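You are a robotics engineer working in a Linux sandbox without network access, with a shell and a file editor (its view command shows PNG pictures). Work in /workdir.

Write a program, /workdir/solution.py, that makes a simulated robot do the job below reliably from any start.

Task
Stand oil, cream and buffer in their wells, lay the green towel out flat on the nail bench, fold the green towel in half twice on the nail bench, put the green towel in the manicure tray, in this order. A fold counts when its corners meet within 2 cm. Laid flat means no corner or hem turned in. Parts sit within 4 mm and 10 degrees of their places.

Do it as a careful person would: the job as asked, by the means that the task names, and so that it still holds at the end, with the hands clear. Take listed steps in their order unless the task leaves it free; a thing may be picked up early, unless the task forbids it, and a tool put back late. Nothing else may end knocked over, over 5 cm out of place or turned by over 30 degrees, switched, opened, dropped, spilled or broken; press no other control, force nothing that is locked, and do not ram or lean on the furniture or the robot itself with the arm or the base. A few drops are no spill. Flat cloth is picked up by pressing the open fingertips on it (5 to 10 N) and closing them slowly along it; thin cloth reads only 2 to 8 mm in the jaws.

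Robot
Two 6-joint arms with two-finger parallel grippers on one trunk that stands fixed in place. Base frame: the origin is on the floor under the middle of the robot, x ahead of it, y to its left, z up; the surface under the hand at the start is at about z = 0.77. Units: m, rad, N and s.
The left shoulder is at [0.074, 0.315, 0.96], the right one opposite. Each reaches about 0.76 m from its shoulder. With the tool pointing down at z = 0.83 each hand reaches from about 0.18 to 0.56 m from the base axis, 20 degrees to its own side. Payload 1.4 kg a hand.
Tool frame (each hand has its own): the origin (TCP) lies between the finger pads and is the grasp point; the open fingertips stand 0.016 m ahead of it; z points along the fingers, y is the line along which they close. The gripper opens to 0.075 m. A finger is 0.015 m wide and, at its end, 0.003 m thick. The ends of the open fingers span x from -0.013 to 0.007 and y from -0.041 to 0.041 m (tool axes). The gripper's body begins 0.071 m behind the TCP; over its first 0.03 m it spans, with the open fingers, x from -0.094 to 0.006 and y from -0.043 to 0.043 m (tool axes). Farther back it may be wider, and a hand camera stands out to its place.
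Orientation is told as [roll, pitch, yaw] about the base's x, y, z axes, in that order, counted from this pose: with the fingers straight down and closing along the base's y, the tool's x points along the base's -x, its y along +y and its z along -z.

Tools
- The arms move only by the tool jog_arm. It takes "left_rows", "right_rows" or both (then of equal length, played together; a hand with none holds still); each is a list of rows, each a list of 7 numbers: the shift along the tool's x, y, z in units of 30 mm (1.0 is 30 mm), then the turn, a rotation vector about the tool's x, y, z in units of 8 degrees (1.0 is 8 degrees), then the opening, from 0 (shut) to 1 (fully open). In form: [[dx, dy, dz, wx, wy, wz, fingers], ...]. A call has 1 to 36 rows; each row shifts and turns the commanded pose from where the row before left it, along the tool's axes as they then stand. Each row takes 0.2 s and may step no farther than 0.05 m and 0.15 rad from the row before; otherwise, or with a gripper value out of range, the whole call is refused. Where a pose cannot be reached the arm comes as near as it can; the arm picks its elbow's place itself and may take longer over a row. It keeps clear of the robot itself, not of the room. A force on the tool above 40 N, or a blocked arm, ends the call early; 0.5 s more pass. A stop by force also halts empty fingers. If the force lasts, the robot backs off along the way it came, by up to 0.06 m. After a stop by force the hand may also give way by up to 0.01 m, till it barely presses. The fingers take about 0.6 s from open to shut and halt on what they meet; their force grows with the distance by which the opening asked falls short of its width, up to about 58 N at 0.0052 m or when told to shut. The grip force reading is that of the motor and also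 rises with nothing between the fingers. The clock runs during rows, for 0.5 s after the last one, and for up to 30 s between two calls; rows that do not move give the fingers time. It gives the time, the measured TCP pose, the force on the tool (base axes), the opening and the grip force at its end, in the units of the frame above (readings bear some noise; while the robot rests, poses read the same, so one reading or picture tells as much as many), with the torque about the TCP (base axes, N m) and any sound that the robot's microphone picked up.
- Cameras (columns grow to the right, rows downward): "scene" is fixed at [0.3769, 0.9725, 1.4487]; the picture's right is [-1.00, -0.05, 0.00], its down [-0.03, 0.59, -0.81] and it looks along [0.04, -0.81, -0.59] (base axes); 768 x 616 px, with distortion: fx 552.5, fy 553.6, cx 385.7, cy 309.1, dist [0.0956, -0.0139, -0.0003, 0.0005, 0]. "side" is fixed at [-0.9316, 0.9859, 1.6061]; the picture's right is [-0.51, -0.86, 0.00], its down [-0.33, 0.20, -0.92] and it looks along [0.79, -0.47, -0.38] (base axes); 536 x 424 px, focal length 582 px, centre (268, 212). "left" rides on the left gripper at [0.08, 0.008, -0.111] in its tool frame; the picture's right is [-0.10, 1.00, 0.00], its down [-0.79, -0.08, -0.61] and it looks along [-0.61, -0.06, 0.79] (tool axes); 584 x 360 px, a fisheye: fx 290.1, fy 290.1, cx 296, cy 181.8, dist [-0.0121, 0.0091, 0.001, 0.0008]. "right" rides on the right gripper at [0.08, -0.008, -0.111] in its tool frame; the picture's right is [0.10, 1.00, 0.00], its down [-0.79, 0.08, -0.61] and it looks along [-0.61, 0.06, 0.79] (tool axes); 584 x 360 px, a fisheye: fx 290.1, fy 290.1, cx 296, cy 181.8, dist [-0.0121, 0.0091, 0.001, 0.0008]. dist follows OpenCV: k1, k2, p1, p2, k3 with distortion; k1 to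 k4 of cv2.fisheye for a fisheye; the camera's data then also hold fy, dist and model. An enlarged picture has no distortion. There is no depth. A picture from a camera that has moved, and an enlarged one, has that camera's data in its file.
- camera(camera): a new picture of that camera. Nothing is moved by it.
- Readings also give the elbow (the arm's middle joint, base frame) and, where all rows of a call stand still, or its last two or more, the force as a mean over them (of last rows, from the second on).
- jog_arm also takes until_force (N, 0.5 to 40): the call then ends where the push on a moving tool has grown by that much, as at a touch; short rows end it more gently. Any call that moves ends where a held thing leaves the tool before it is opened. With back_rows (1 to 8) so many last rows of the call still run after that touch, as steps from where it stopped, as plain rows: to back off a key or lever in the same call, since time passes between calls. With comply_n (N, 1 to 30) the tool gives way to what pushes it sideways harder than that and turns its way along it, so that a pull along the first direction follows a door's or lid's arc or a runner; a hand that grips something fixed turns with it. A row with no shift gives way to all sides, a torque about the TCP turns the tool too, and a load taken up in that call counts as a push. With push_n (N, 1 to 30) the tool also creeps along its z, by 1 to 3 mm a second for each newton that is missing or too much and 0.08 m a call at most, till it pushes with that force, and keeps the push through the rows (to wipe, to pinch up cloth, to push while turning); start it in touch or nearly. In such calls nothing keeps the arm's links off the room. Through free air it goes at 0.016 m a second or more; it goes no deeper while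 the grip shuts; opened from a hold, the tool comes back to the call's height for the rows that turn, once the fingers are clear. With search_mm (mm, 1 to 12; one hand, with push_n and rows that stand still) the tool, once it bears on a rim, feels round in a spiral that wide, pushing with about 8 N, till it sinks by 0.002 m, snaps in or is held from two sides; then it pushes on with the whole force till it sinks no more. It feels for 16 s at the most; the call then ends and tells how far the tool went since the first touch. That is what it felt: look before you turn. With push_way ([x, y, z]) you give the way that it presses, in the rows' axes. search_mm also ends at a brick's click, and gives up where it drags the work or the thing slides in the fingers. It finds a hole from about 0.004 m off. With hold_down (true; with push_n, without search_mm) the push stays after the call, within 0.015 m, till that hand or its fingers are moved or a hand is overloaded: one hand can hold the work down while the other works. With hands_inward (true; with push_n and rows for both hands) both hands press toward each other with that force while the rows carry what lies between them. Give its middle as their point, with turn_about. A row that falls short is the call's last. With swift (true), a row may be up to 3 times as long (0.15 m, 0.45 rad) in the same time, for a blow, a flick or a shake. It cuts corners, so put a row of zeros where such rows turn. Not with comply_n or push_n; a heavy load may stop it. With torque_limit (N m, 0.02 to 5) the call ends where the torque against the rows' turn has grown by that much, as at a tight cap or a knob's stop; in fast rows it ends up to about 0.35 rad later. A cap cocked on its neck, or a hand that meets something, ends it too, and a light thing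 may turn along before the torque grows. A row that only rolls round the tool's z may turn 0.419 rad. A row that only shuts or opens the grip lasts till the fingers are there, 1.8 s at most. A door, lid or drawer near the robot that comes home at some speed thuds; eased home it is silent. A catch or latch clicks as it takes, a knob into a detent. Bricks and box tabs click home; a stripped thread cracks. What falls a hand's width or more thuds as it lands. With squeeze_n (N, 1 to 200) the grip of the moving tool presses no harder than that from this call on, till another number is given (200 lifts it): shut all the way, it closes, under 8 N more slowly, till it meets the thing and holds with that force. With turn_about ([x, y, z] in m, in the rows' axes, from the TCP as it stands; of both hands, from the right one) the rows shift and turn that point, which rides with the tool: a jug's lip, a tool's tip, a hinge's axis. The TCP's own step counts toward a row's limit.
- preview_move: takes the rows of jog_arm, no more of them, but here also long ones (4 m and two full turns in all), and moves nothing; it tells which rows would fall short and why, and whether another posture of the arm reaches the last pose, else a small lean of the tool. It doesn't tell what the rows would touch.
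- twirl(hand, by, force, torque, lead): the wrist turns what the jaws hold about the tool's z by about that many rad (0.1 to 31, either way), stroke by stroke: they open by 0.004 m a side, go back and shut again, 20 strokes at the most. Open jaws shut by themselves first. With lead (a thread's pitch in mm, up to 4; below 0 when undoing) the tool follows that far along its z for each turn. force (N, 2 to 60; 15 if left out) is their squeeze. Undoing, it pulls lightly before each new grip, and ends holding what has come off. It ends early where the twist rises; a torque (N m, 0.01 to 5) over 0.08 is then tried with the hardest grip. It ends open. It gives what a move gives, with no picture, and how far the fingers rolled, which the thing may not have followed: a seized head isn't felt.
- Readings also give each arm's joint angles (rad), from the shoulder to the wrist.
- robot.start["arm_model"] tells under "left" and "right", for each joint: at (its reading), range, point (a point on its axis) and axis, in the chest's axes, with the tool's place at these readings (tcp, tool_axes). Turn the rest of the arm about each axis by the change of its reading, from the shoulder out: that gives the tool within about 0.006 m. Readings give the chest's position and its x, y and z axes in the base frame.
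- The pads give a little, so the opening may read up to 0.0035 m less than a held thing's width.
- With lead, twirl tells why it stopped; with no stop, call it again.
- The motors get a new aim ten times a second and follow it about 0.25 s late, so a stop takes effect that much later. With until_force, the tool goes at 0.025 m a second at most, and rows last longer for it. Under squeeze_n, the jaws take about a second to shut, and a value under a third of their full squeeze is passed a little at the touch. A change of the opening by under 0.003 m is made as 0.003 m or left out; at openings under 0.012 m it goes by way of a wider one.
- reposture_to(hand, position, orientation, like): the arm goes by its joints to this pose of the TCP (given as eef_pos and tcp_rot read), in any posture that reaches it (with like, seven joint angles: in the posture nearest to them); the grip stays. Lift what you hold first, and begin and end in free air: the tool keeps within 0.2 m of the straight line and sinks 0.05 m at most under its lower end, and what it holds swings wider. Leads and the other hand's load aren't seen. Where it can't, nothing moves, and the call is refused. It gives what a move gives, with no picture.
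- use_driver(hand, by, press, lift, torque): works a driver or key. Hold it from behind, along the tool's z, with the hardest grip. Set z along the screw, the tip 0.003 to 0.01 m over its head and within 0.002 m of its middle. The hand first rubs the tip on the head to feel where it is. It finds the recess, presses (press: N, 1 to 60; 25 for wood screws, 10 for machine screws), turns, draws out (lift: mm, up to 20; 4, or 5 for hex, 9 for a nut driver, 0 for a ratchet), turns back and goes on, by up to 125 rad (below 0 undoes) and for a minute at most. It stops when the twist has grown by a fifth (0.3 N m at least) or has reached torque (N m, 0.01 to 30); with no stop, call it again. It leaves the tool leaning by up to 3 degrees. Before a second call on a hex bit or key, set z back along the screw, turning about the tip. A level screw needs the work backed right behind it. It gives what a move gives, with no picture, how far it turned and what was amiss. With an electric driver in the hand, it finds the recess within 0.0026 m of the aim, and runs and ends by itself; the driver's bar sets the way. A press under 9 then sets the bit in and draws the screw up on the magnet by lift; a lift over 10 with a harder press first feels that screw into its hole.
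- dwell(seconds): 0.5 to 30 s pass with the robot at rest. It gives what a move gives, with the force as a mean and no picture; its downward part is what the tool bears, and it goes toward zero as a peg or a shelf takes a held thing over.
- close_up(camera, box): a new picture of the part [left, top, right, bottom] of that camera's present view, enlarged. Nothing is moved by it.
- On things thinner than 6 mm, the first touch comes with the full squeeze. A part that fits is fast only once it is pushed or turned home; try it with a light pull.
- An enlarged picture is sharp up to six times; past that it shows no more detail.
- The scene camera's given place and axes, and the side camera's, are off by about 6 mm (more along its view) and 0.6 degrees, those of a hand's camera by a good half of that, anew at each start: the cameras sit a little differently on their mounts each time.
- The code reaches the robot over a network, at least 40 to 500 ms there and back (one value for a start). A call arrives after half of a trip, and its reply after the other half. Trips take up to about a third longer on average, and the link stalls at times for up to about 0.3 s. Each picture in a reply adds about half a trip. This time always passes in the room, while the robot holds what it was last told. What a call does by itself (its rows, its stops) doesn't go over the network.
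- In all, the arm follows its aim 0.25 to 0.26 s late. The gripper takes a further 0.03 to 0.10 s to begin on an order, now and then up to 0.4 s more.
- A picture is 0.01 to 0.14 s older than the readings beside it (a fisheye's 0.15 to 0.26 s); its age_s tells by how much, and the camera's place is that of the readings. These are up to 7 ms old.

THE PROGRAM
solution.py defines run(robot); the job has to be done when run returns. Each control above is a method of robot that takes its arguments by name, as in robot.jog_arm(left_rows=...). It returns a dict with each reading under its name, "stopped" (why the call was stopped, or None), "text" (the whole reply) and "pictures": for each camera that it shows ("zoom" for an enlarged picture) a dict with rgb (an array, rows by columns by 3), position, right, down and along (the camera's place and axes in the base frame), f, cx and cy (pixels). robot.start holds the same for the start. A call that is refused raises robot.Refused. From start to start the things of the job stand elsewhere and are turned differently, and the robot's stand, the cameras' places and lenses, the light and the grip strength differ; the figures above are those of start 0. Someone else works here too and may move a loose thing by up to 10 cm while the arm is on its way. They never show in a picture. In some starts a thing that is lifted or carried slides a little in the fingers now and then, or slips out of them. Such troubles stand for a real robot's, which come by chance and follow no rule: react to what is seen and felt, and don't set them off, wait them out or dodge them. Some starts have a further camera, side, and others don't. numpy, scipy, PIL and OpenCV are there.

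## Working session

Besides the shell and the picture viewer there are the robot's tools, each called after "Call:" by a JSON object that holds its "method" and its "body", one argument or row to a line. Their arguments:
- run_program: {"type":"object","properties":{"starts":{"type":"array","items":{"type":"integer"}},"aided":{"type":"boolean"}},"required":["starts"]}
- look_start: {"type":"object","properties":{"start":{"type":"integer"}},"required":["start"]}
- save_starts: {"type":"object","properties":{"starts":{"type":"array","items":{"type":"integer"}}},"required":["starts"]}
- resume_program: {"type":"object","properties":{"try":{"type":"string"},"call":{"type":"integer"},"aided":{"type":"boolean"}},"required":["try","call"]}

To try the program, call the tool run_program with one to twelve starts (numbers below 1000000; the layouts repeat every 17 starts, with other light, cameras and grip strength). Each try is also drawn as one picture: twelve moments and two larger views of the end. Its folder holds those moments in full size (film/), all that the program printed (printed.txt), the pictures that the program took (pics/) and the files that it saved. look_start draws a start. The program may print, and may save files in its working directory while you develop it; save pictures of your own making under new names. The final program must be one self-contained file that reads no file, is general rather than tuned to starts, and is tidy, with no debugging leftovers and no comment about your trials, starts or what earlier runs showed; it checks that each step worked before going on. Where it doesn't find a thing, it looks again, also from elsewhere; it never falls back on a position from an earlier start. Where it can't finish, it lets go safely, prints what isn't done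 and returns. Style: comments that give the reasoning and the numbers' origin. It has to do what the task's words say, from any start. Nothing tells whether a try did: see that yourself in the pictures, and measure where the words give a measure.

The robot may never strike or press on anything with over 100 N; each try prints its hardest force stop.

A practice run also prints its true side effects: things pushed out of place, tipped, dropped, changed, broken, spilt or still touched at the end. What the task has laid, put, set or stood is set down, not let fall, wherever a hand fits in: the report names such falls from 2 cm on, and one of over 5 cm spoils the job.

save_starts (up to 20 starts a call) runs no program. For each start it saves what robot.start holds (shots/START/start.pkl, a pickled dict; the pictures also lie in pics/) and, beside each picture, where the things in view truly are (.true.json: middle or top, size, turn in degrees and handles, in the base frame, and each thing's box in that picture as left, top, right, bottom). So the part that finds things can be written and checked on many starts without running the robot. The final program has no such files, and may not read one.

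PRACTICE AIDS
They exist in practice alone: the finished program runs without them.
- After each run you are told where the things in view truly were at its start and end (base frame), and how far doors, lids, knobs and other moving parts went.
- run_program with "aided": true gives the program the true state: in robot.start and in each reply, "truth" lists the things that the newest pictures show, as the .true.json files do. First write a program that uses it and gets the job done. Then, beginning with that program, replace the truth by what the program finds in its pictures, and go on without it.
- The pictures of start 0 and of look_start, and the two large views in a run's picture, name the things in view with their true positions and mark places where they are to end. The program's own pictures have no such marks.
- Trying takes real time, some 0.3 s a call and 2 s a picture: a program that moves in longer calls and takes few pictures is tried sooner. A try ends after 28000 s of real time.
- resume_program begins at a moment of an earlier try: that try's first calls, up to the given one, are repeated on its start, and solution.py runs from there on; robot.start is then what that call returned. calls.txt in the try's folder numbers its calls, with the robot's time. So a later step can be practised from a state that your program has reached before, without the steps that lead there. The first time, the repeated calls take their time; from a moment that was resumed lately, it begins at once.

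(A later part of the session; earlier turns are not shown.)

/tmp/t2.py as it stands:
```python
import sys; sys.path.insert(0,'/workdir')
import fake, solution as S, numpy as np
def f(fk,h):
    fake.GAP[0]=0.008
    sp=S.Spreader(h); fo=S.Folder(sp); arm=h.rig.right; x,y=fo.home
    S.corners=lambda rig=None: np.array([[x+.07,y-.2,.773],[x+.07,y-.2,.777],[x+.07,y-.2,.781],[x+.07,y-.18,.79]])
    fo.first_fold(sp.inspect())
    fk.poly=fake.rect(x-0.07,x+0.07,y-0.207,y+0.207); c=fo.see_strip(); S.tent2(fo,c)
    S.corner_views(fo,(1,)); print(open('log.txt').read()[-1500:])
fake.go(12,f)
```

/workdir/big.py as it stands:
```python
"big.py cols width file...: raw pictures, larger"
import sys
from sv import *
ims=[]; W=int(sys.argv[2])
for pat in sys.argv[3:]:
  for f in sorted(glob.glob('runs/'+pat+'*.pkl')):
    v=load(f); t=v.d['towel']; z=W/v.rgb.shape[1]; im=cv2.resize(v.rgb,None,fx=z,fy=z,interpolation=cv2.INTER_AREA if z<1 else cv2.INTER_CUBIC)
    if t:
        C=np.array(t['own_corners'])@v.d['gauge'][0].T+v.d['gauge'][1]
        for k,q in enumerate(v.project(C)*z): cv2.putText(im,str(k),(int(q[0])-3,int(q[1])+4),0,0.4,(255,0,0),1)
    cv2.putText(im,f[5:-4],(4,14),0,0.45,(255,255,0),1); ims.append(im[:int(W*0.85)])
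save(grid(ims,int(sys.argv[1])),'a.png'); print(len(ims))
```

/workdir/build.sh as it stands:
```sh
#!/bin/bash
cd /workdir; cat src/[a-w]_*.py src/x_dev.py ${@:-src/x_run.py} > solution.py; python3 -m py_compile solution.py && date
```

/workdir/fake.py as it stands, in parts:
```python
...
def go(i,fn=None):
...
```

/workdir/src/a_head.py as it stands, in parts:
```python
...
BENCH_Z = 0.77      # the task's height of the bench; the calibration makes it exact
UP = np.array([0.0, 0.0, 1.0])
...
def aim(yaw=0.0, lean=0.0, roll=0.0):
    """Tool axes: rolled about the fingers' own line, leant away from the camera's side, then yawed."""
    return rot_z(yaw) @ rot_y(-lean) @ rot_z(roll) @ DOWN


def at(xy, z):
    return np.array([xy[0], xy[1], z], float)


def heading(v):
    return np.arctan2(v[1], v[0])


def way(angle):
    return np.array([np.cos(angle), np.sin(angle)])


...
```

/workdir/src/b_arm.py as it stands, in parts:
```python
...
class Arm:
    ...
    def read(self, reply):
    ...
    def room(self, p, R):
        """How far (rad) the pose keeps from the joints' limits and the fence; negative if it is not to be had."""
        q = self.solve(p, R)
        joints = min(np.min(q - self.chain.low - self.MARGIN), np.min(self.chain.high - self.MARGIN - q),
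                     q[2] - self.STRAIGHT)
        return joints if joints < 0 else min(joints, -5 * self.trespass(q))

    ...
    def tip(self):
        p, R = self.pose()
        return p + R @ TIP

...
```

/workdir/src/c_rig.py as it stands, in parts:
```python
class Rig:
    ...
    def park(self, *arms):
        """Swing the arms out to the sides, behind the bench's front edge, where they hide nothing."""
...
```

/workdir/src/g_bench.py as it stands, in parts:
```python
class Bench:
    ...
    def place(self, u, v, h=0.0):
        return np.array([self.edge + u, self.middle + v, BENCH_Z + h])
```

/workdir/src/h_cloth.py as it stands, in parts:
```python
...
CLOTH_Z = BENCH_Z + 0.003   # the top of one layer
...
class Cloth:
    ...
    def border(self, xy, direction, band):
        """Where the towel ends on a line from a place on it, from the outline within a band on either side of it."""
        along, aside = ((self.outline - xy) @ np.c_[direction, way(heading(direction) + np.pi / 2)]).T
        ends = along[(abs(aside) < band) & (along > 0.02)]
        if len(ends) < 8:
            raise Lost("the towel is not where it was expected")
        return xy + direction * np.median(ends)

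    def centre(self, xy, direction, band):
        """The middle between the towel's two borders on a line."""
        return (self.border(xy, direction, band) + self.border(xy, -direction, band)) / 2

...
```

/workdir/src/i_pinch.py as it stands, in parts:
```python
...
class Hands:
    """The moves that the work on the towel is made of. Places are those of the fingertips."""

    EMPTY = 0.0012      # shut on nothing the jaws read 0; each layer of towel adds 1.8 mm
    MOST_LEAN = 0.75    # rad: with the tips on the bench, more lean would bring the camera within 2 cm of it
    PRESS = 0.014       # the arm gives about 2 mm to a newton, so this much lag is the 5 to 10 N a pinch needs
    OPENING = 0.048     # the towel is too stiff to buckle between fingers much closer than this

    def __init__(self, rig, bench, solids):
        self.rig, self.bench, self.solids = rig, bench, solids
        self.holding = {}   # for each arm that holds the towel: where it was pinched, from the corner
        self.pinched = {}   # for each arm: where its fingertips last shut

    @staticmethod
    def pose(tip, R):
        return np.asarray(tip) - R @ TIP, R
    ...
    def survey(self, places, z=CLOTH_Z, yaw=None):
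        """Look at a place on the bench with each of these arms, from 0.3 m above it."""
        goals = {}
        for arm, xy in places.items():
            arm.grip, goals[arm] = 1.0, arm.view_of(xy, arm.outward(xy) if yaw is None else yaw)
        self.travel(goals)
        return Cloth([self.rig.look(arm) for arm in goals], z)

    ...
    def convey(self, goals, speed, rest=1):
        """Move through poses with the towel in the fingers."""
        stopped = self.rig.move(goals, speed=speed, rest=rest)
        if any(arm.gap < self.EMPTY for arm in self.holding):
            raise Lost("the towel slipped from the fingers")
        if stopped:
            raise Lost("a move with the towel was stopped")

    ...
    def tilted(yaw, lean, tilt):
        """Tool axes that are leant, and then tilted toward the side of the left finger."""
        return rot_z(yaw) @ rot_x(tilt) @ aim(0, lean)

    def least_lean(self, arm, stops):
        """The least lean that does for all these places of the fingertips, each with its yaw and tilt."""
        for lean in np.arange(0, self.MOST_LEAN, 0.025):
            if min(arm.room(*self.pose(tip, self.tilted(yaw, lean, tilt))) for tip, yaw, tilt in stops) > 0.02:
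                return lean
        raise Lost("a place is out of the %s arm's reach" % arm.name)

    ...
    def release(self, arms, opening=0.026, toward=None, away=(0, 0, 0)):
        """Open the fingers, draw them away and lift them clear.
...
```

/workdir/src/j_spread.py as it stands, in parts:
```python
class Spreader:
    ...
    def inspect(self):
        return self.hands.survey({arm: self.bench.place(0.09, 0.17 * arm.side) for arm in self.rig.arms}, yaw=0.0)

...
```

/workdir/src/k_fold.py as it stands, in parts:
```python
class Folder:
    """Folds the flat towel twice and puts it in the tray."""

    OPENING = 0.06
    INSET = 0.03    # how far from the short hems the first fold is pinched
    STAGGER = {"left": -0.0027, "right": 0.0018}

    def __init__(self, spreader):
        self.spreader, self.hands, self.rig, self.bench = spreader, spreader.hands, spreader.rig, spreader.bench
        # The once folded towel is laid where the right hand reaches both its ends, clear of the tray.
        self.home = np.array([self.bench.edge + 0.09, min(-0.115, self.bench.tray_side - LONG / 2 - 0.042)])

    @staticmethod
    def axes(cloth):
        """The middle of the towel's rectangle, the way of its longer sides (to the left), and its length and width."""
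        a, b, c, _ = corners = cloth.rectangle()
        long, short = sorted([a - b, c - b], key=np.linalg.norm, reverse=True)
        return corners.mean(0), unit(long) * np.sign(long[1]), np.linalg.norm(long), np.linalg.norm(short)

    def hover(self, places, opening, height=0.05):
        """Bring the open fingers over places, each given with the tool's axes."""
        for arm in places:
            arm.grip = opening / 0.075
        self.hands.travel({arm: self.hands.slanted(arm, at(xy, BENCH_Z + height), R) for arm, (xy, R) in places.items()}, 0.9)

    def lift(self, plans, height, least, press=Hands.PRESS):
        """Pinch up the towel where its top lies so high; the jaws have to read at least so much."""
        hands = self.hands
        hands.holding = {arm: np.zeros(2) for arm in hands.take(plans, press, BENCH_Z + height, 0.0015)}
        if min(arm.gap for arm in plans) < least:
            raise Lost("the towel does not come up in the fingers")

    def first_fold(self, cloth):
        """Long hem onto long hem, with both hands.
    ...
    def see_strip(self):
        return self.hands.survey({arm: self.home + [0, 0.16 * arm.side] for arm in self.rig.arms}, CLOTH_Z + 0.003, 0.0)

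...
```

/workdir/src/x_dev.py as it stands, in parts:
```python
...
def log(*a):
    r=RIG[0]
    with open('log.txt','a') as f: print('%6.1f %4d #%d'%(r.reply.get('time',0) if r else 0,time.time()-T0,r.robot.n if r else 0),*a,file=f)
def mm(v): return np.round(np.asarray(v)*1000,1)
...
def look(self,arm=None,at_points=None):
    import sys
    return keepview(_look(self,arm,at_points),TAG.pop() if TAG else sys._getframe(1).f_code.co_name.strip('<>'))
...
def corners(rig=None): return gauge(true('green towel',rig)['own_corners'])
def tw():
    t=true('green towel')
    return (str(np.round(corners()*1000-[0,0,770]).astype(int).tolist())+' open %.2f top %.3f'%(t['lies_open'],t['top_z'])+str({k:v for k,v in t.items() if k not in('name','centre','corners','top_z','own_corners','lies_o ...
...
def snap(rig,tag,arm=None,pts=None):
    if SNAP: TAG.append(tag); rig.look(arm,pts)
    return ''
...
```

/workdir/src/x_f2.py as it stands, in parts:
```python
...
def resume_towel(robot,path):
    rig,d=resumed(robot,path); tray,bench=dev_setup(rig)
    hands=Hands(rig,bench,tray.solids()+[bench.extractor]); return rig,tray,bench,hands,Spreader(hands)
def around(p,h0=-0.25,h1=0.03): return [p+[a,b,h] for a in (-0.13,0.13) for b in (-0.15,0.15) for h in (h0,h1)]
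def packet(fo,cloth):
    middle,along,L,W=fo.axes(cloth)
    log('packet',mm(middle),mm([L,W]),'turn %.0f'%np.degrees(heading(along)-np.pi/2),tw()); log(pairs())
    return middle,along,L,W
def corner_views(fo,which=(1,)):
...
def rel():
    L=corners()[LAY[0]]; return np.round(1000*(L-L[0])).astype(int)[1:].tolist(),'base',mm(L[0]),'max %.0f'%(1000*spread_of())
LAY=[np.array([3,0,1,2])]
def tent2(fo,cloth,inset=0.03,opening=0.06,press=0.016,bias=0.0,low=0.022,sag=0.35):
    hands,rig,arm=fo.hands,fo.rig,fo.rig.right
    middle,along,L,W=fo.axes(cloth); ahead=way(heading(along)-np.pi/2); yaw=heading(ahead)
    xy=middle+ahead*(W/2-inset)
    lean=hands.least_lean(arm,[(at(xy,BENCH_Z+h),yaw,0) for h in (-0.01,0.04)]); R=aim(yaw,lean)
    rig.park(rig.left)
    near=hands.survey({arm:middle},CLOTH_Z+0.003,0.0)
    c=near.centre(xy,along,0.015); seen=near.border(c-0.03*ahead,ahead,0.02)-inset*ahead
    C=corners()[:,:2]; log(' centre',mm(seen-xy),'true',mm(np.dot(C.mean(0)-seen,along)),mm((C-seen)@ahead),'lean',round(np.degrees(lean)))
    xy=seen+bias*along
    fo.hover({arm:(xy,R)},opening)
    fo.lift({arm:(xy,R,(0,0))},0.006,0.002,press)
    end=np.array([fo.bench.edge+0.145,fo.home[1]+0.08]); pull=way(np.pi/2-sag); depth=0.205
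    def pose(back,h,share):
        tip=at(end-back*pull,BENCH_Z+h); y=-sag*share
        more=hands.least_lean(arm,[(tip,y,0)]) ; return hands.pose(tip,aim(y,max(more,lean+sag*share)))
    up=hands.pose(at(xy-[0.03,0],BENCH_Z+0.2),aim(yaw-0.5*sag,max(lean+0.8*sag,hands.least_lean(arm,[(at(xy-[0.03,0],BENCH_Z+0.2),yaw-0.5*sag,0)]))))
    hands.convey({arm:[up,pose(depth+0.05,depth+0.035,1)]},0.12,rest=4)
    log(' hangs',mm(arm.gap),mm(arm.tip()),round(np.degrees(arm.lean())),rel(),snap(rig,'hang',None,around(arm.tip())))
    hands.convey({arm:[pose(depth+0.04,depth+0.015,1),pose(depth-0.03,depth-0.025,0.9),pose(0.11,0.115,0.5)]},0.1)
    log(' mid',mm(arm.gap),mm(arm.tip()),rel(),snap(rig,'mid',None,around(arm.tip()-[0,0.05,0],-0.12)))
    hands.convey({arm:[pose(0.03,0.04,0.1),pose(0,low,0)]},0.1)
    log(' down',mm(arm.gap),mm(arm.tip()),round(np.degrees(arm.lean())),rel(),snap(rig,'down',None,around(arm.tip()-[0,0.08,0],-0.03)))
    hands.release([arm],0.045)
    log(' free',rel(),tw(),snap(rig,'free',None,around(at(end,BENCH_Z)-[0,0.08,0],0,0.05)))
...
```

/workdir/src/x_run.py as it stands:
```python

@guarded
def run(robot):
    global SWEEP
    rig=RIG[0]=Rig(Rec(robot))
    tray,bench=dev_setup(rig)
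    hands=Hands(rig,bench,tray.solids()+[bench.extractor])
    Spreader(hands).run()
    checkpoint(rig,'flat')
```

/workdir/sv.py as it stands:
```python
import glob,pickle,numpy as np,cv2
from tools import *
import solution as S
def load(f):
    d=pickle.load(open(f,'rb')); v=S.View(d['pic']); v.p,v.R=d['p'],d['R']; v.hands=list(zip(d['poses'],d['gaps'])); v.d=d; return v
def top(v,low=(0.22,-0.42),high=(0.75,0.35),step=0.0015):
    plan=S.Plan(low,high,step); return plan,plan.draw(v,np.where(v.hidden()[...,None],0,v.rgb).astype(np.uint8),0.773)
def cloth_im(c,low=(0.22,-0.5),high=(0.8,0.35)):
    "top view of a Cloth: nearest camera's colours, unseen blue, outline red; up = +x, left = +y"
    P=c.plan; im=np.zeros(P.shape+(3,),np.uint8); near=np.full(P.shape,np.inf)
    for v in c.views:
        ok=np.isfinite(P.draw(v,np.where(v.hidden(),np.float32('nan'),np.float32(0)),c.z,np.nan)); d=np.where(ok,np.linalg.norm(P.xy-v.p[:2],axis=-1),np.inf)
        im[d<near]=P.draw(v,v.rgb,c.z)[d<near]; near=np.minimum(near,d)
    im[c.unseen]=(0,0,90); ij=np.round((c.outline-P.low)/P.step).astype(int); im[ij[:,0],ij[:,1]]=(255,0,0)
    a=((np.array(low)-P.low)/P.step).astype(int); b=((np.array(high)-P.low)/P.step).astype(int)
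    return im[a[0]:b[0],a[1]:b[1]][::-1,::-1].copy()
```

View /workdir/v/a.png

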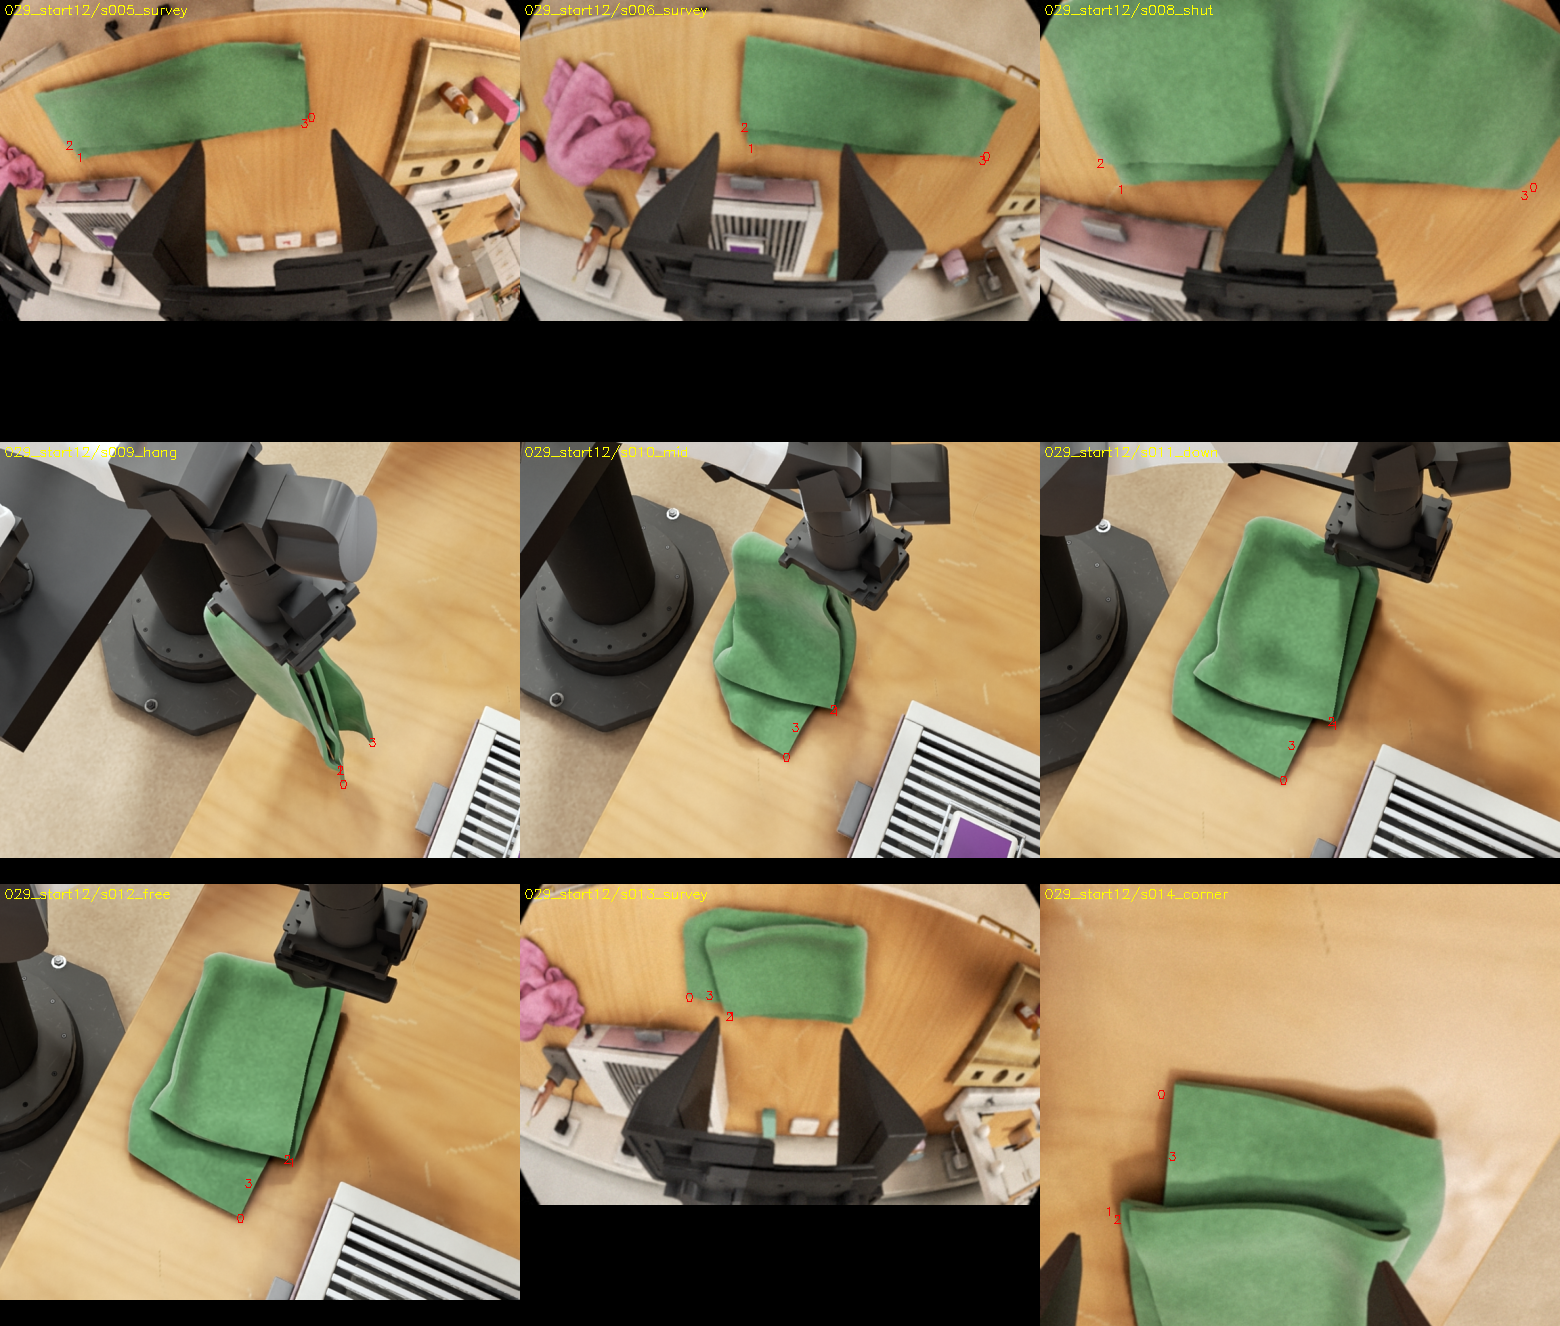

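```bash
cd /workdir
ls runs/027_start12 | grep pkl | tr '\n' ' '; grep -E "corners|down|open |packet" runs/027_start12/log.txt | cut -c1-200 | tail -9; python3 big.py 3 520 '027_start12/s00[89]' '027_start12/s01[0-6]'
```

```text
s001_survey.pkl s002_survey.pkl s003_first_fold.pkl s004_first_fold.pkl s005_survey.pkl s006_survey.pkl s007_second_fold.pkl s008_shut.pkl s009_lifted.pkl s010_mid.pkl s011_down.pkl s012_open.pkl s013_corner.pkl s014_corner.pkl s015_corner.pkl  361.7  186 #161  dragged 22.7 [[523, 65, 36], [511, -296, 3], [519, -292, 6], [531, 72, 40]] open 0.46 top 0.834 
 365.1  211 #163  mid 7.8 [[510, -129, 75], [511, -296, 3], [519, -292, 6], [519, -122, 80]] open 0.30 top 0.876 
 370.4  246 #166  down 6.7 [-0.2  0.6 16.8] [[511, -235, 21], [511, -299, 3], [518, -294, 6], [520, -243, 35]] open 0.27 top 0.835 
 372.4  264 #168  open [[512, -253, 52], [509, -302, 3], [517, -298, 6], [512, -273, 62]] open 0.27 top 0.832 
 381.8  294 #173 corners ([[8, 4, 2], [7, 3, 23], [6, 28, 25]], 'base', array([ 509.4, -302.8,  773. ]), 'max 38')
 389.5  309 #176  press right [ 1.4  1.3 13.3] [-0.4  0.4  3.4] lean 1 yaw -0 open 45
 394.0  335 #178  took [('right', np.float64(2.0))] [[527, -236, 43], [515, -295, 3], [523, -290, 6], [521, -293, 26]] open 0.26 top 0.813
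 396.7  348 #180  down 2.0 [ 0.4  0.2 25.6] [[530, -250, 42], [514, -296, 3], [522, -291, 6], [521, -294, 26]] open 0.26 top 0.812
 405.6  372 #184 corners ([[8, 5, 3], [7, 3, 23], [19, 34, 27]], 'base', array([ 514.4, -295.8,  773. ]), 'max 47')
8
```

View /workdir/v/a.png

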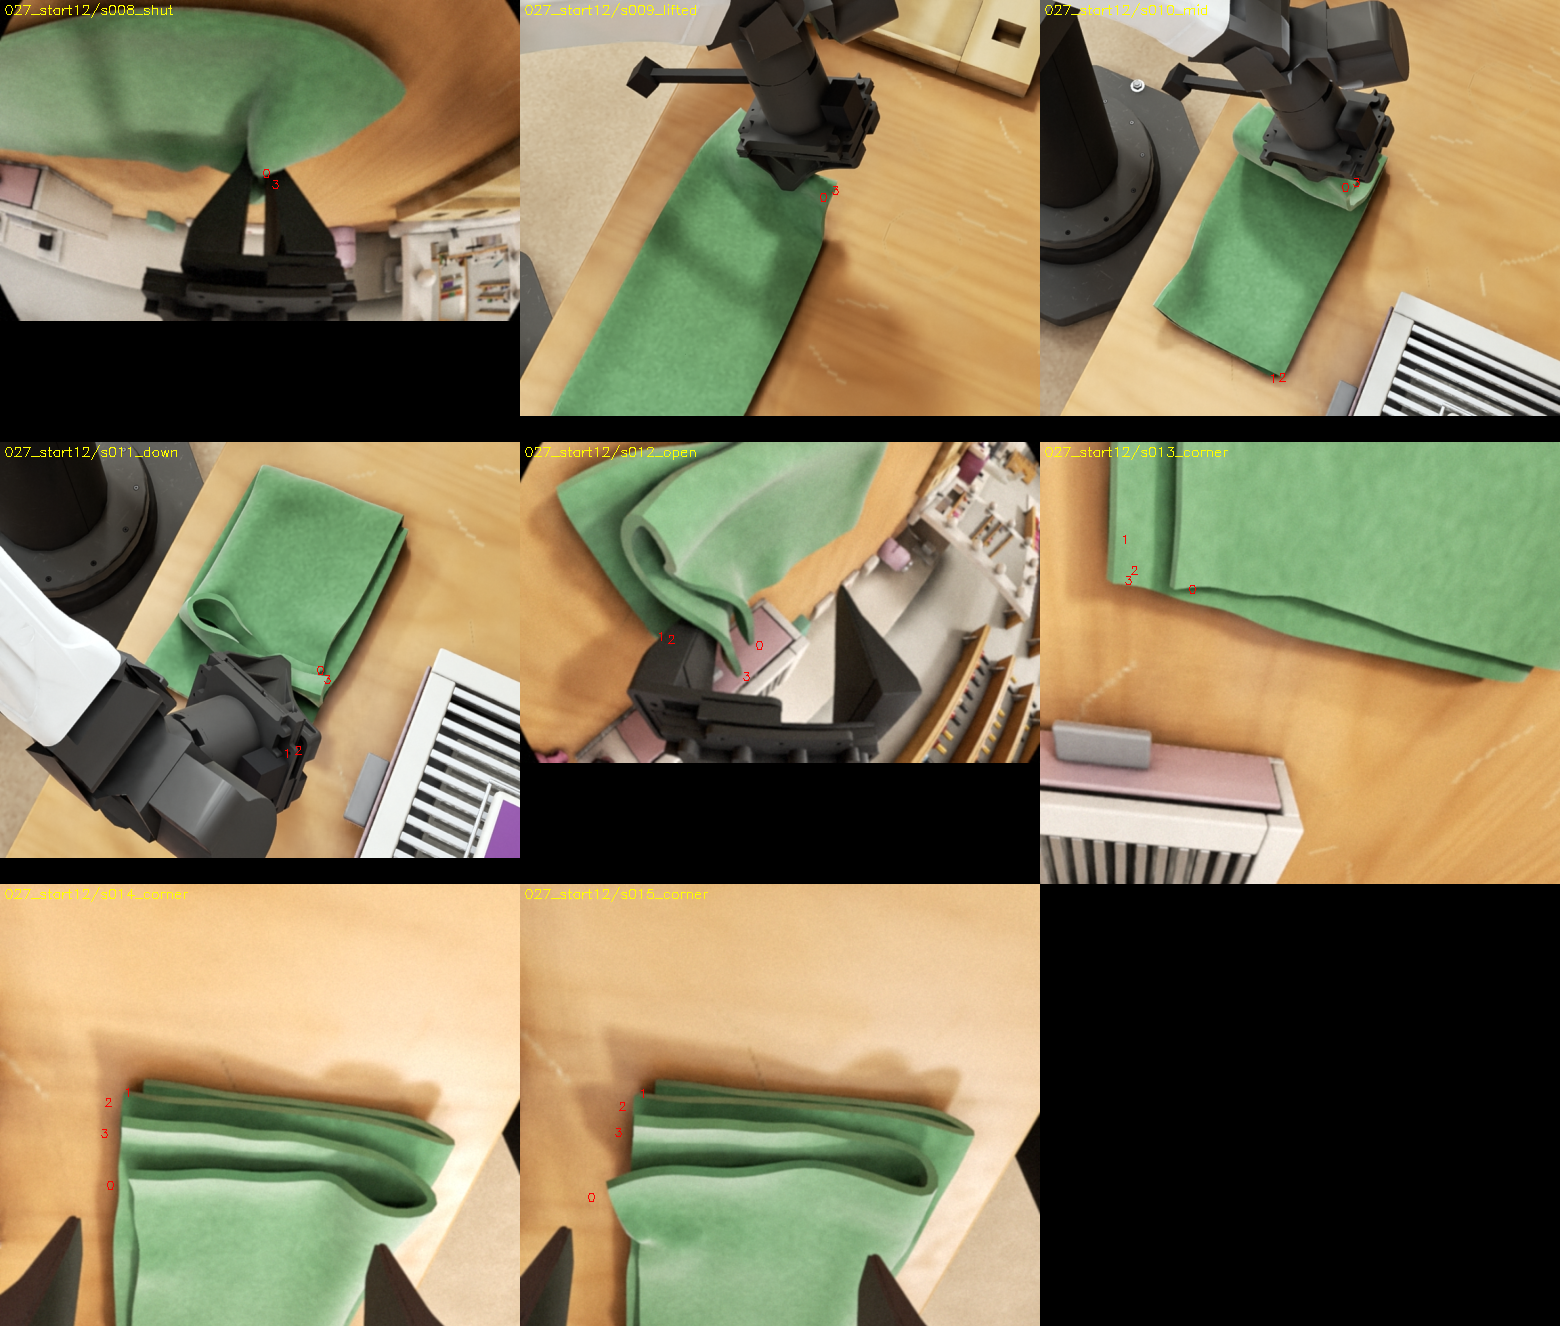

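```bash
cd /workdir
python3 - <<'E'
p='src/k_fold.py'; s=open(p).read()
s=s.replace("    OPENING = 0.06\n","    OPENING = 0.048\n")
open(p,'w').write(s)
p='src/x_f2.py'; s=open(p).read()
a=s.index('def tent2'); 
s=s[:a]+'''def tent2(fo,cloth,inset=0.058,opening=0.05,press=0.017,bias=0.0,low=0.022,tilt=-1.1):
    hands,rig,arm=fo.hands,fo.rig,fo.rig.right
    middle,along,L,W=fo.axes(cloth); ahead=way(heading(along)-np.pi/2); yaw=heading(ahead)
    xy=middle+ahead*(W/2-inset)
    lean=hands.least_lean(arm,[(at(xy,BENCH_Z+h),yaw,0) for h in (-0.01,0.04)]); R=aim(yaw,lean)
    rig.park(rig.left)
    near=hands.survey({arm:middle},CLOTH_Z+0.003,0.0)
    c=near.centre(middle+0.02*ahead,along,0.025); seen=near.border(c-0.03*ahead,ahead,0.02)-inset*ahead
    C=corners()[:,:2]; log(' centre',mm(seen-xy),'true',mm(np.dot(C.mean(0)-seen,along)),mm((C-seen)@ahead),'lean',round(np.degrees(lean)))
    xy=seen+bias*along
    fo.hover({arm:(xy,R)},opening)
    fo.lift({arm:(xy,R,(0,0))},0.006,0.002,press)
    end=np.array([fo.bench.edge+0.1,fo.home[1]+0.015]); pull=way(np.pi/2); depth=0.19
    stops=[(at(end-back*pull,BENCH_Z+h),0.0,share*tilt) for back,h,share in ((depth+0.07,depth+0.05,0),(depth+0.065,depth+0.03,0),(depth-0.03,depth-0.025,0.15),(0.10,0.10,0.45),(0.035,0.045,0.85),(0,low,1))]
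    stops=[(at(xy,BENCH_Z+depth+0.04),yaw,0)]+stops
    route=[hands.pose(tip,hands.tilted(y,max(lean,hands.least_lean(arm,[(tip,y,t)])),t)) for tip,y,t in stops]
    log(' leans',[round(np.degrees(hands.least_lean(arm,[s]))) for s in stops])
    hands.convey({arm:route[:2]},0.12,rest=4)
    log(' hangs',mm(arm.gap),mm(arm.tip()),round(np.degrees(arm.lean())),rel(),snap(rig,'hang',None,around(arm.tip())))
    hands.convey({arm:route[2:5]},0.1)
    log(' mid',mm(arm.gap),mm(arm.tip()),rel(),snap(rig,'mid',None,around(arm.tip()-[0,0.05,0],-0.12)))
    hands.convey({arm:route[5:]},0.1)
    log(' down',mm(arm.gap),mm(arm.tip()),round(np.degrees(arm.lean())),rel(),snap(rig,'down',None,around(arm.tip()-[0,0.08,0],-0.03)))
    hands.release([arm],0.04,{arm:UP},(0,0.045,0.005))
    log(' free',rel(),tw(),snap(rig,'free',None,around(at(end,BENCH_Z)-[0,0.08,0],0,0.05)))
def side_view(fo):
    hands,rig,arm=fo.hands,fo.rig,fo.rig.right; C=corners().mean(0)
    rig.park(arm); TAG.append('side'); rig.look(None,[at(C[:2]+[a,b],BENCH_Z+0.01) for a in (-0.15,0.03) for b in (-0.03,0.24)])
@guarded
def run(robot):
    global SNAP
    rig,tray,bench,hands,sp=resume_towel(robot,'/workdir/runs/018_start12/ck_laid3.pkl')
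    fo=Folder(sp); arm=rig.right; fo.STAGGER={'left':0.0,'right':0.0}
    fo.first_fold(sp.inspect()); cloth=fo.see_strip(); packet(fo,cloth)
    SNAP=True
    tent2(fo,cloth)
    corner_views(fo,(1,)); side_view(fo)
'''
open(p,'w').write(s)
E
./build.sh src/x_f2.py && python3 /tmp/t2.py | cut -c1-100 | tail -12
```

```text
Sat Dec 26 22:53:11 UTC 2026Traceback (most recent call last):
  File "/tmp/t2.py", line 10, in <module>
    fake.go(12,f)
    ~~~~~~~^^^^^^
  File "/workdir/fake.py", line 54, in go
    fn(f,hands)
    ~~^^^^^^^^^
  File "/tmp/t2.py", line 8, in f
    fk.poly=fake.rect(x-0.07,x+0.07,y-0.207,y+0.207); c=fo.see_strip(); S.tent2(fo,c)
                                                                        ~~~~~~~^^^^^^
  File "/workdir/solution.py", line 1998, in tent2
    hands.release([arm],0.04,{arm:UP},(0,0.045,0.005))
    ~~~~~~~~~~~~~^^^^^^^^^^^^^^^^^^^^^^^^^^^^^^^^^^^^^
  File "/workdir/solution.py", line 1506, in release
    rig.move({arm: [(p, R), rig.raised(arm, p, R, p[2] + 0.07)] for arm, (p, R) in poses.items()}, speed=0.15)
    ~~~~~~~~^^^^^^^^^^^^^^^^^^^^^^^^^^^^^^^^^^^^^^^^^^^^^^^^^^^^^^^^^^^^^^^^^^^^^^^^^^^^^^^^^^^^^^^^^^^^^^^^^^
  File "/workdir/solution.py", line 395, in move
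    raise Lost("a pose is out of the %s arm's reach" % arm.name)
solution.Lost: a pose is out of the right arm's reach
```

```bash
cd /workdir && python3 - <<'E'
p='src/x_f2.py'; s=open(p).read()
s=s.replace("tilt=-1.1","tilt=-1.3")
s=s.replace("((depth+0.07,depth+0.05,0),(depth+0.065,depth+0.03,0),(depth-0.03,depth-0.025,0.15),(0.10,0.10,0.45),(0.035,0.045,0.85),(0,low,1))","((depth+0.06,depth+0.035,1),(depth+0.05,depth+0.015,1),(depth-0.04,depth-0.04,1),(0.09,0.09,0.9),(0.035,0.045,0.55),(0,low,0.4))")
s=s.replace("    hands.convey({arm:route[:2]},0.12,rest=4)\n","    hands.convey({arm:route[:1]},0.12,rest=2); log(' up',mm(arm.gap),mm(arm.tip()),rel())\n    hands.convey({arm:route[1:2]},0.12,rest=4)\n")
s=s.replace("hands.release([arm],0.04,{arm:UP},(0,0.045,0.005))","hands.release([arm],0.04,{arm:UP*0+[0,-1,0]},(0,0.02,0.02))".replace("{arm:UP*0+[0,-1,0]}","None"))
open(p,'w').write(s)
E
./build.sh src/x_f2.py && python3 /tmp/t2.py | cut -c1-100 | tail -12
```

```text
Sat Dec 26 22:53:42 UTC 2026Traceback (most recent call last):
  File "/tmp/t2.py", line 10, in <module>
    fake.go(12,f)
    ~~~~~~~^^^^^^
  File "/workdir/fake.py", line 54, in go
    fn(f,hands)
    ~~^^^^^^^^^
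  File "/tmp/t2.py", line 8, in f
    fk.poly=fake.rect(x-0.07,x+0.07,y-0.207,y+0.207); c=fo.see_strip(); S.tent2(fo,c)
                                                                        ~~~~~~~^^^^^^
  File "/workdir/solution.py", line 1999, in tent2
    hands.release([arm],0.04,None,(0,0.02,0.02))
    ~~~~~~~~~~~~~^^^^^^^^^^^^^^^^^^^^^^^^^^^^^^^
  File "/workdir/solution.py", line 1506, in release
    rig.move({arm: [(p, R), rig.raised(arm, p, R, p[2] + 0.07)] for arm, (p, R) in poses.items()}, speed=0.15)
    ~~~~~~~~^^^^^^^^^^^^^^^^^^^^^^^^^^^^^^^^^^^^^^^^^^^^^^^^^^^^^^^^^^^^^^^^^^^^^^^^^^^^^^^^^^^^^^^^^^^^^^^^^^
  File "/workdir/solution.py", line 395, in move
    raise Lost("a pose is out of the %s arm's reach" % arm.name)
solution.Lost: a pose is out of the right arm's reach
```

```bash
cd /workdir && tail -8 /tmp/fk/log.txt | cut -c1-150; python3 - <<'E'
import fake, solution as S, numpy as np
def f(fk,h):
    B=h.bench; L,R=h.rig.arms
    for arm,y in ((R,-0.36),(R,-0.25),(R,-0.1),(L,0.0),(L,0.1)):
      for z in (0.22,0.1,0.02):
        print(arm.name,y,z,[ (t,next((round(np.degrees(a)) for a in np.arange(0,1.2,0.05) if arm.room(*h.pose(np.array([B.edge+0.1,y,0.77+z]),h.tilted(0,a,t)))>0.02),None)) for t in (-1.3,-1.0,-0.7,-0.4,0,0.7,1.3)])
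    print(np.round(R.chain.low,2),np.round(R.chain.high,2))
    fk.trace.append(('left',B.place(0,0,0.3),S.aim(),0.07))
fake.go(12,f)
E
```

```text
  46.0    1 #25  shut right [-0. -0.  3.] 8.0 
  47.5    1 #26  took [('right', np.float64(8.0))] [[517, -315, 3], [517, -315, 7], [517, -315, 11], [517, -295, 20]] open 0.24 top 0.844
  47.5    1 #26  leans [16, 13, 14, 24, 26, 13, 9]
  50.4    1 #27  up 8.0 [ 456.1 -115.   999.3] ([[0, -20, -17], [0, -20, -13], [0, -20, -9]], 'base', array([ 517., -295.,  790.]), 'max 26')
  55.3    1 #28  hangs 8.0 [ 457.1 -349.7  996.6] 75 ([[0, -20, -17], [0, -20, -13], [0, -20, -9]], 'base', array([ 517., -295.,  790.]), 'max 26') 
  58.4    1 #29  mid 8.0 [ 456.6 -190.9  860.1] ([[0, -20, -17], [0, -20, -13], [0, -20, -9]], 'base', array([ 517., -295.,  790.]), 'max 26') 
  61.5    1 #30  down 8.0 [456.9 -99.6 791.9] 31 ([[0, -20, -17], [0, -20, -13], [0, -20, -9]], 'base', array([ 517., -295.,  790.]), 'max 26') 
  63.2    1 #31  open [[517, -315, 3], [517, -315, 7], [517, -315, 11], [517, -295, 20]] open 0.24 top 0.844 
right -0.36 0.22 [(-1.3, 11), (-1.0, 9), (-0.7, 6), (-0.4, 6), (0, 9), (0.7, 17), (1.3, 29)]
right -0.36 0.1 [(-1.3, 6), (-1.0, 0), (-0.7, 0), (-0.4, 0), (0, 0), (0.7, 6), (1.3, 23)]
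right -0.36 0.02 [(-1.3, 3), (-1.0, 0), (-0.7, 0), (-0.4, 0), (0, 0), (0.7, 0), (1.3, 20)]
right -0.25 0.22 [(-1.3, 29), (-1.0, 23), (-0.7, 17), (-0.4, 14), (0, 9), (0.7, 9), (1.3, 14)]
right -0.25 0.1 [(-1.3, 23), (-1.0, 11), (-0.7, 3), (-0.4, 0), (0, 0), (0.7, 0), (1.3, 9)]
right -0.25 0.02 [(-1.3, 20), (-1.0, 6), (-0.7, 0), (-0.4, 0), (0, 0), (0.7, 0), (1.3, 6)]
right -0.1 0.22 [(-1.3, 49), (-1.0, 43), (-0.7, 34), (-0.4, 29), (0, 14), (0.7, 0), (1.3, 0)]
right -0.1 0.1 [(-1.3, 43), (-1.0, 34), (-0.7, 23), (-0.4, 11), (0, 0), (0.7, 0), (1.3, 0)]
right -0.1 0.02 [(-1.3, 43), (-1.0, 29), (-0.7, 17), (-0.4, 6), (0, 0), (0.7, 0), (1.3, 0)]
left 0.0 0.22 [(-1.3, 0), (-1.0, 0), (-0.7, 0), (-0.4, 9), (0, 26), (0.7, 49), (1.3, 66)]
left 0.0 0.1 [(-1.3, 0), (-1.0, 0), (-0.7, 0), (-0.4, 0), (0, 9), (0.7, 40), (1.3, 66)]
left 0.0 0.02 [(-1.3, 0), (-1.0, 0), (-0.7, 0), (-0.4, 0), (0, 3), (0.7, 37), (1.3, 66)]
left 0.1 0.22 [(-1.3, 0), (-1.0, 0), (-0.7, 0), (-0.4, 6), (0, 14), (0.7, 34), (1.3, 49)]
left 0.1 0.1 [(-1.3, 0), (-1.0, 0), (-0.7, 0), (-0.4, 0), (0, 0), (0.7, 23), (1.3, 43)]
left 0.1 0.02 [(-1.3, 0), (-1.0, 0), (-0.7, 0), (-0.4, 0), (0, 0), (0.7, 17), (1.3, 43)]
[-2.58 -1.54 -0.21 -1.3  -1.54 -2.06] [3.02 2.06 2.81 1.78 1.54 2.06]
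 clear (np.float64(0.2470000000000001), 'left', (np.float64(0.0), np.float64(0.0), np.float64(0.3))) time 0
```

```bash
cd /workdir && python3 - <<'E'
p='src/x_f2.py'; s=open(p).read()
s=s.replace("fo.home[1]+0.015","fo.home[1]-0.01")
s=s.replace("    log(' leans'","    route[-1]=hands.pose(stops[-1][0],hands.tilted(0,hands.least_lean(arm,[(stops[-1][0]+[0,0.025,0.025],0,0.4*tilt)]),0.4*tilt))\n    log(' leans'")
open(p,'w').write(s)
E
./build.sh src/x_f2.py && python3 /tmp/t2.py | cut -c1-100 | tail -12
```

```text
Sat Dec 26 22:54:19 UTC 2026Traceback (most recent call last):
  File "/tmp/t2.py", line 10, in <module>
    fake.go(12,f)
    ~~~~~~~^^^^^^
  File "/workdir/fake.py", line 54, in go
    fn(f,hands)
    ~~^^^^^^^^^
  File "/tmp/t2.py", line 8, in f
    fk.poly=fake.rect(x-0.07,x+0.07,y-0.207,y+0.207); c=fo.see_strip(); S.tent2(fo,c)
                                                                        ~~~~~~~^^^^^^
  File "/workdir/solution.py", line 1994, in tent2
    hands.convey({arm:route[1:2]},0.12,rest=4)
    ~~~~~~~~~~~~^^^^^^^^^^^^^^^^^^^^^^^^^^^^^^
  File "/workdir/solution.py", line 1449, in convey
    stopped = self.rig.move(goals, speed=speed, rest=rest)
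  File "/workdir/solution.py", line 395, in move
    raise Lost("a pose is out of the %s arm's reach" % arm.name)
solution.Lost: a pose is out of the right arm's reach
```

Call:
{"method": "resume_program", "body": {
  "try": "018_start12",
  "call": 130,
  "aided": true
}}

```text
start 12: the program ran to its end; ended at 360 s after 32 calls; force stops 0; side effects: wj towel is still touched; picture: runs/030_start12/film.png
truly, at the start (base frame, m): manicure tray middle [0.517, 0.395, 0.781], turned -90.0 degrees; cuticle oil middle [0.457, 0.32, 0.817], turned -80.0 degrees; hand cream middle [0.472, 0.465, 0.799], turned -105.0 degrees; nail buffer middle [0.442, 0.39, 0.821], turned -78.0 degrees; green towel middle [0.471, -0.302, 0.796], its own corners [[0.513, -0.245, 0.773], [0.363, -0.262, 0.773], [0.385, -0.25, 0.81], [0.585, -0.409, 0.791]], 24% lying open; nail bench top [0.572, 0.065, 0.77], turned -90.0 degrees; manicure tray top [0.487, 0.395, 0.776], turned -90.0 degrees
truly, at the end (base frame, m): manicure tray middle [0.517, 0.395, 0.781], turned -90.0 degrees; cuticle oil middle [0.457, 0.32, 0.817], turned -80.0 degrees; hand cream middle [0.472, 0.465, 0.799], turned -105.0 degrees; nail buffer middle [0.442, 0.39, 0.821], turned -78.0 degrees; green towel middle [0.47, -0.117, 0.912], its own corners [[0.53, -0.117, 0.818], [0.544, -0.126, 0.818], [0.561, -0.134, 0.836], [0.533, -0.102, 0.821]], 9% lying open; nail bench top [0.572, 0.065, 0.77], turned -90.0 degrees; manicure tray top [0.487, 0.395, 0.776], turned -90.0 degrees; worn gel swatch middle [0.692, -0.305, 0.847], turned -90.0 degrees; dust extractor drawer middle [0.661, -0.305, 0.789], slid to -0.0 (shut 0.0, open 0.16); dust filter middle [0.672, -0.305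, 0.798], turned -90.0 degrees; dust extractor switch middle [0.581, -0.44, 0.799], turned to -18.0 degrees (shut -18.0, open 18.0); dust extractor middle [0.692, -0.335, 0.807], turned -90.0 degrees; shine block middle [0.832, -0.105, 0.783], turned -86.0 degrees
truly, parts that move: dust extractor drawer slides from 0 (shut) to 160 (open) mm: -0 at the start, -0 to -0 on the way, -0 at the end; dust extractor switch turns from -18 (shut) to 18 (open) degrees: -18 at the start, -18 to -18 on the way, -18 at the end; make-up mirror switch turns from -18 (shut) to 18 (open) degrees: -18 at the start, -18 to -18 on the way, -18 at the end
trouble a pose is out of the right arm's reach
```

```bash
cd /workdir; cut -c1-230 runs/030_start12/log.txt; python3 big.py 3 520 '030_start12/s00[789]' '030_start12/s01[0-6]'
```

```text
 299.6    4 #130 cached
 299.6    4 #130 bench edge -4.4 middle -37.0 mirror -3.9 gauge -0.1
 306.1   24 #135  centre left [-3. -0.] true 1.4 272.4
 306.1   30 #136  centre right [-7.7 -0.1] true 7.0 264.1
 313.1   45 #140  press left [-1.1  0.6 -0.6] [-0.1  0.   8.2] lean 0 yaw -90 open 48
 313.1   45 #140  press right [ 2.5  1.5 -2.4] [5.2 1.5 6.2] lean 1 yaw -270 open 48
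 315.9   55 #141  shut left [ 0.8  1.1 -1. ] 3.9 
 315.9   55 #141  shut right [ 2.3  1.3 -2.8] 4.2 
 317.4   71 #142  took [('left', np.float64(3.9)), ('right', np.float64(4.2))] [[380, 241, 3], [387, -171, 3], [616, -167, 3], [615, 246, 3]] open 0.89 top 0.807
 321.6  110 #143  hangs [np.float64(3.9), np.float64(3.9)] [array([582.5,  49.6, 937.1]), array([ 578.9, -285.5,  921.7])] [28, 18] [[569, 80, 46], [549, -315, 35], [557, -315, 42], [576, 81, 50]] open 0.13 top 0.952
 325.1  143 #144  down [array([398. ,  60.1, 783. ]), array([ 395.9, -282. ,  784.5])] [[512, 92, 3], [509, -319, 3], [518, -316, 6], [522, 95, 5]] open 0.50 top 0.803
 334.9  174 #149 packet [ 456.8 -114.1] [419.5 147.1] turn -1 [[512, 92, 3], [509, -319, 3], [518, -316, 6], [522, 95, 5]] open 0.52 top 0.794
 334.9  174 #149 pairs 03:[-10, -3, -2] 12:[-9, -3, -3] max 414
 342.9  186 #152  centre [-6.7 -2.4] true 5.8 [42.6 47.4 56.3 52.6] lean 0
 352.2  202 #158  press right [-1.1  1.2 -0.6] [1.3 0.2 9.1] lean 0 yaw -1 open 50
 355.5  219 #160  shut right [-0.7  2.8 -0.8] 8.1 
 357.3  226 #161  took [('right', np.float64(8.1))] [[515, 76, 3], [511, -303, 3], [520, -299, 6], [524, 80, 5]] open 0.47 top 0.814
 357.3  226 #161  leans [16, 10, 10, 20, 21, 9, 4]
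 360.3  236 #162  up 8.1 [ 464.4 -117.3 1000. ] ([[-2, -9, -3], [11, -17, -4], [30, -19, 16]], 'base', array([ 531.8, -112.8,  822. ]), 'max 39')
 360.3  236 #162 TROUBLE a pose is out of the right arm's reach ['tent2', 'convey', 'move']
 360.3  236 #162 end
2
```

View /workdir/v/a.png

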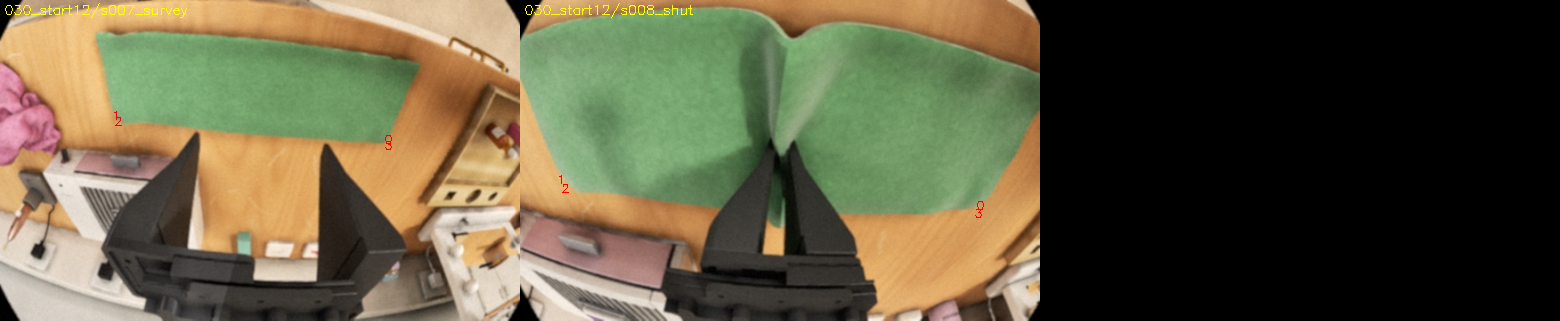

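```bash
cd /workdir
python3 - <<'E'
p='src/x_f2.py'; s=open(p).read()
s=s.replace("inset=0.058,opening=0.05","inset=0.036,opening=0.05")
s=s.replace("    stops=[(at(xy,BENCH_Z+depth+0.04),yaw,0)]+stops\n","    stops=[(at(xy-[0.02,0],BENCH_Z+depth+0.04),yaw,0),(stops[0][0]+[0,0,0.01],0,0)]+stops\n")
s=s.replace("max(lean,hands.least_lean(arm,[(tip,y,t)]))","max(lean,hands.least_lean(arm,[(tip,y,t)])+0.03)")
s=s.replace("hands.convey({arm:route[:1]},0.12,rest=2)","hands.convey({arm:route[:2]},0.12,rest=2)").replace("route[1:2]},0.12,rest=4)","route[2:3]},0.12,rest=4)").replace("route[2:5]},0.1)","route[3:6]},0.1)").replace("route[5:]},0.1)","route[6:]},0.1)")
s=s.replace("log(' up',mm(arm.gap),mm(arm.tip()),rel())","log(' up',mm(arm.gap),mm(arm.tip()),round(np.degrees(arm.lean())),rel(),snap(rig,'up',None,around(arm.tip())))")
s=s.replace("fo.bench.edge+0.1,fo.home[1]-0.01","fo.bench.edge+0.12,fo.home[1]-0.01")
open(p,'w').write(s)
E
./build.sh src/x_f2.py && python3 /tmp/t2.py | cut -c1-100 | tail -12
```

```text
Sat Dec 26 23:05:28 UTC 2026
  48.4    1 #27  shut right [-0.8 -0.3  3. ] 8.0 
  49.9    1 #28  took [('right', np.float64(8.0))] [[517, -315, 3], [517, -315, 7], [517, -315, 11],
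  49.9    1 #28  leans [16, 14, 10, 10, 20, 21, 11, 9]
  55.0    1 #29  up 8.0 [ 476.5 -374.  1005.2] 16 ([[0, -20, -17], [0, -20, -13], [0, -20, -9]], 'ba
  59.9    1 #30  hangs 8.0 [ 476.4 -374.9  995. ] 75 ([[0, -20, -17], [0, -20, -13], [0, -20, -9]], 
  63.0    1 #31  mid 8.0 [ 476.9 -215.3  859.9] ([[0, -20, -17], [0, -20, -13], [0, -20, -9]], 'base
  66.1    1 #32  down 8.0 [ 476.9 -125.4  791.5] 32 ([[0, -20, -17], [0, -20, -13], [0, -20, -9]], '
  67.8    1 #33  open [[517, -315, 3], [517, -315, 7], [517, -315, 11], [517, -295, 20]] open 0.24 t
  69.5    1 #34  free ([[0, -20, -17], [0, -20, -13], [0, -20, -9]], 'base', array([ 517., -295.,  7
  75.4    1 #36 corners ([[0, -20, -17], [0, -20, -13], [0, -20, -9]], 'base', array([ 517., -295., 

 clear (np.float64(0.028999284550424012), 'right', (np.float64(0.12), np.float64(-0.14), np.float64(
```

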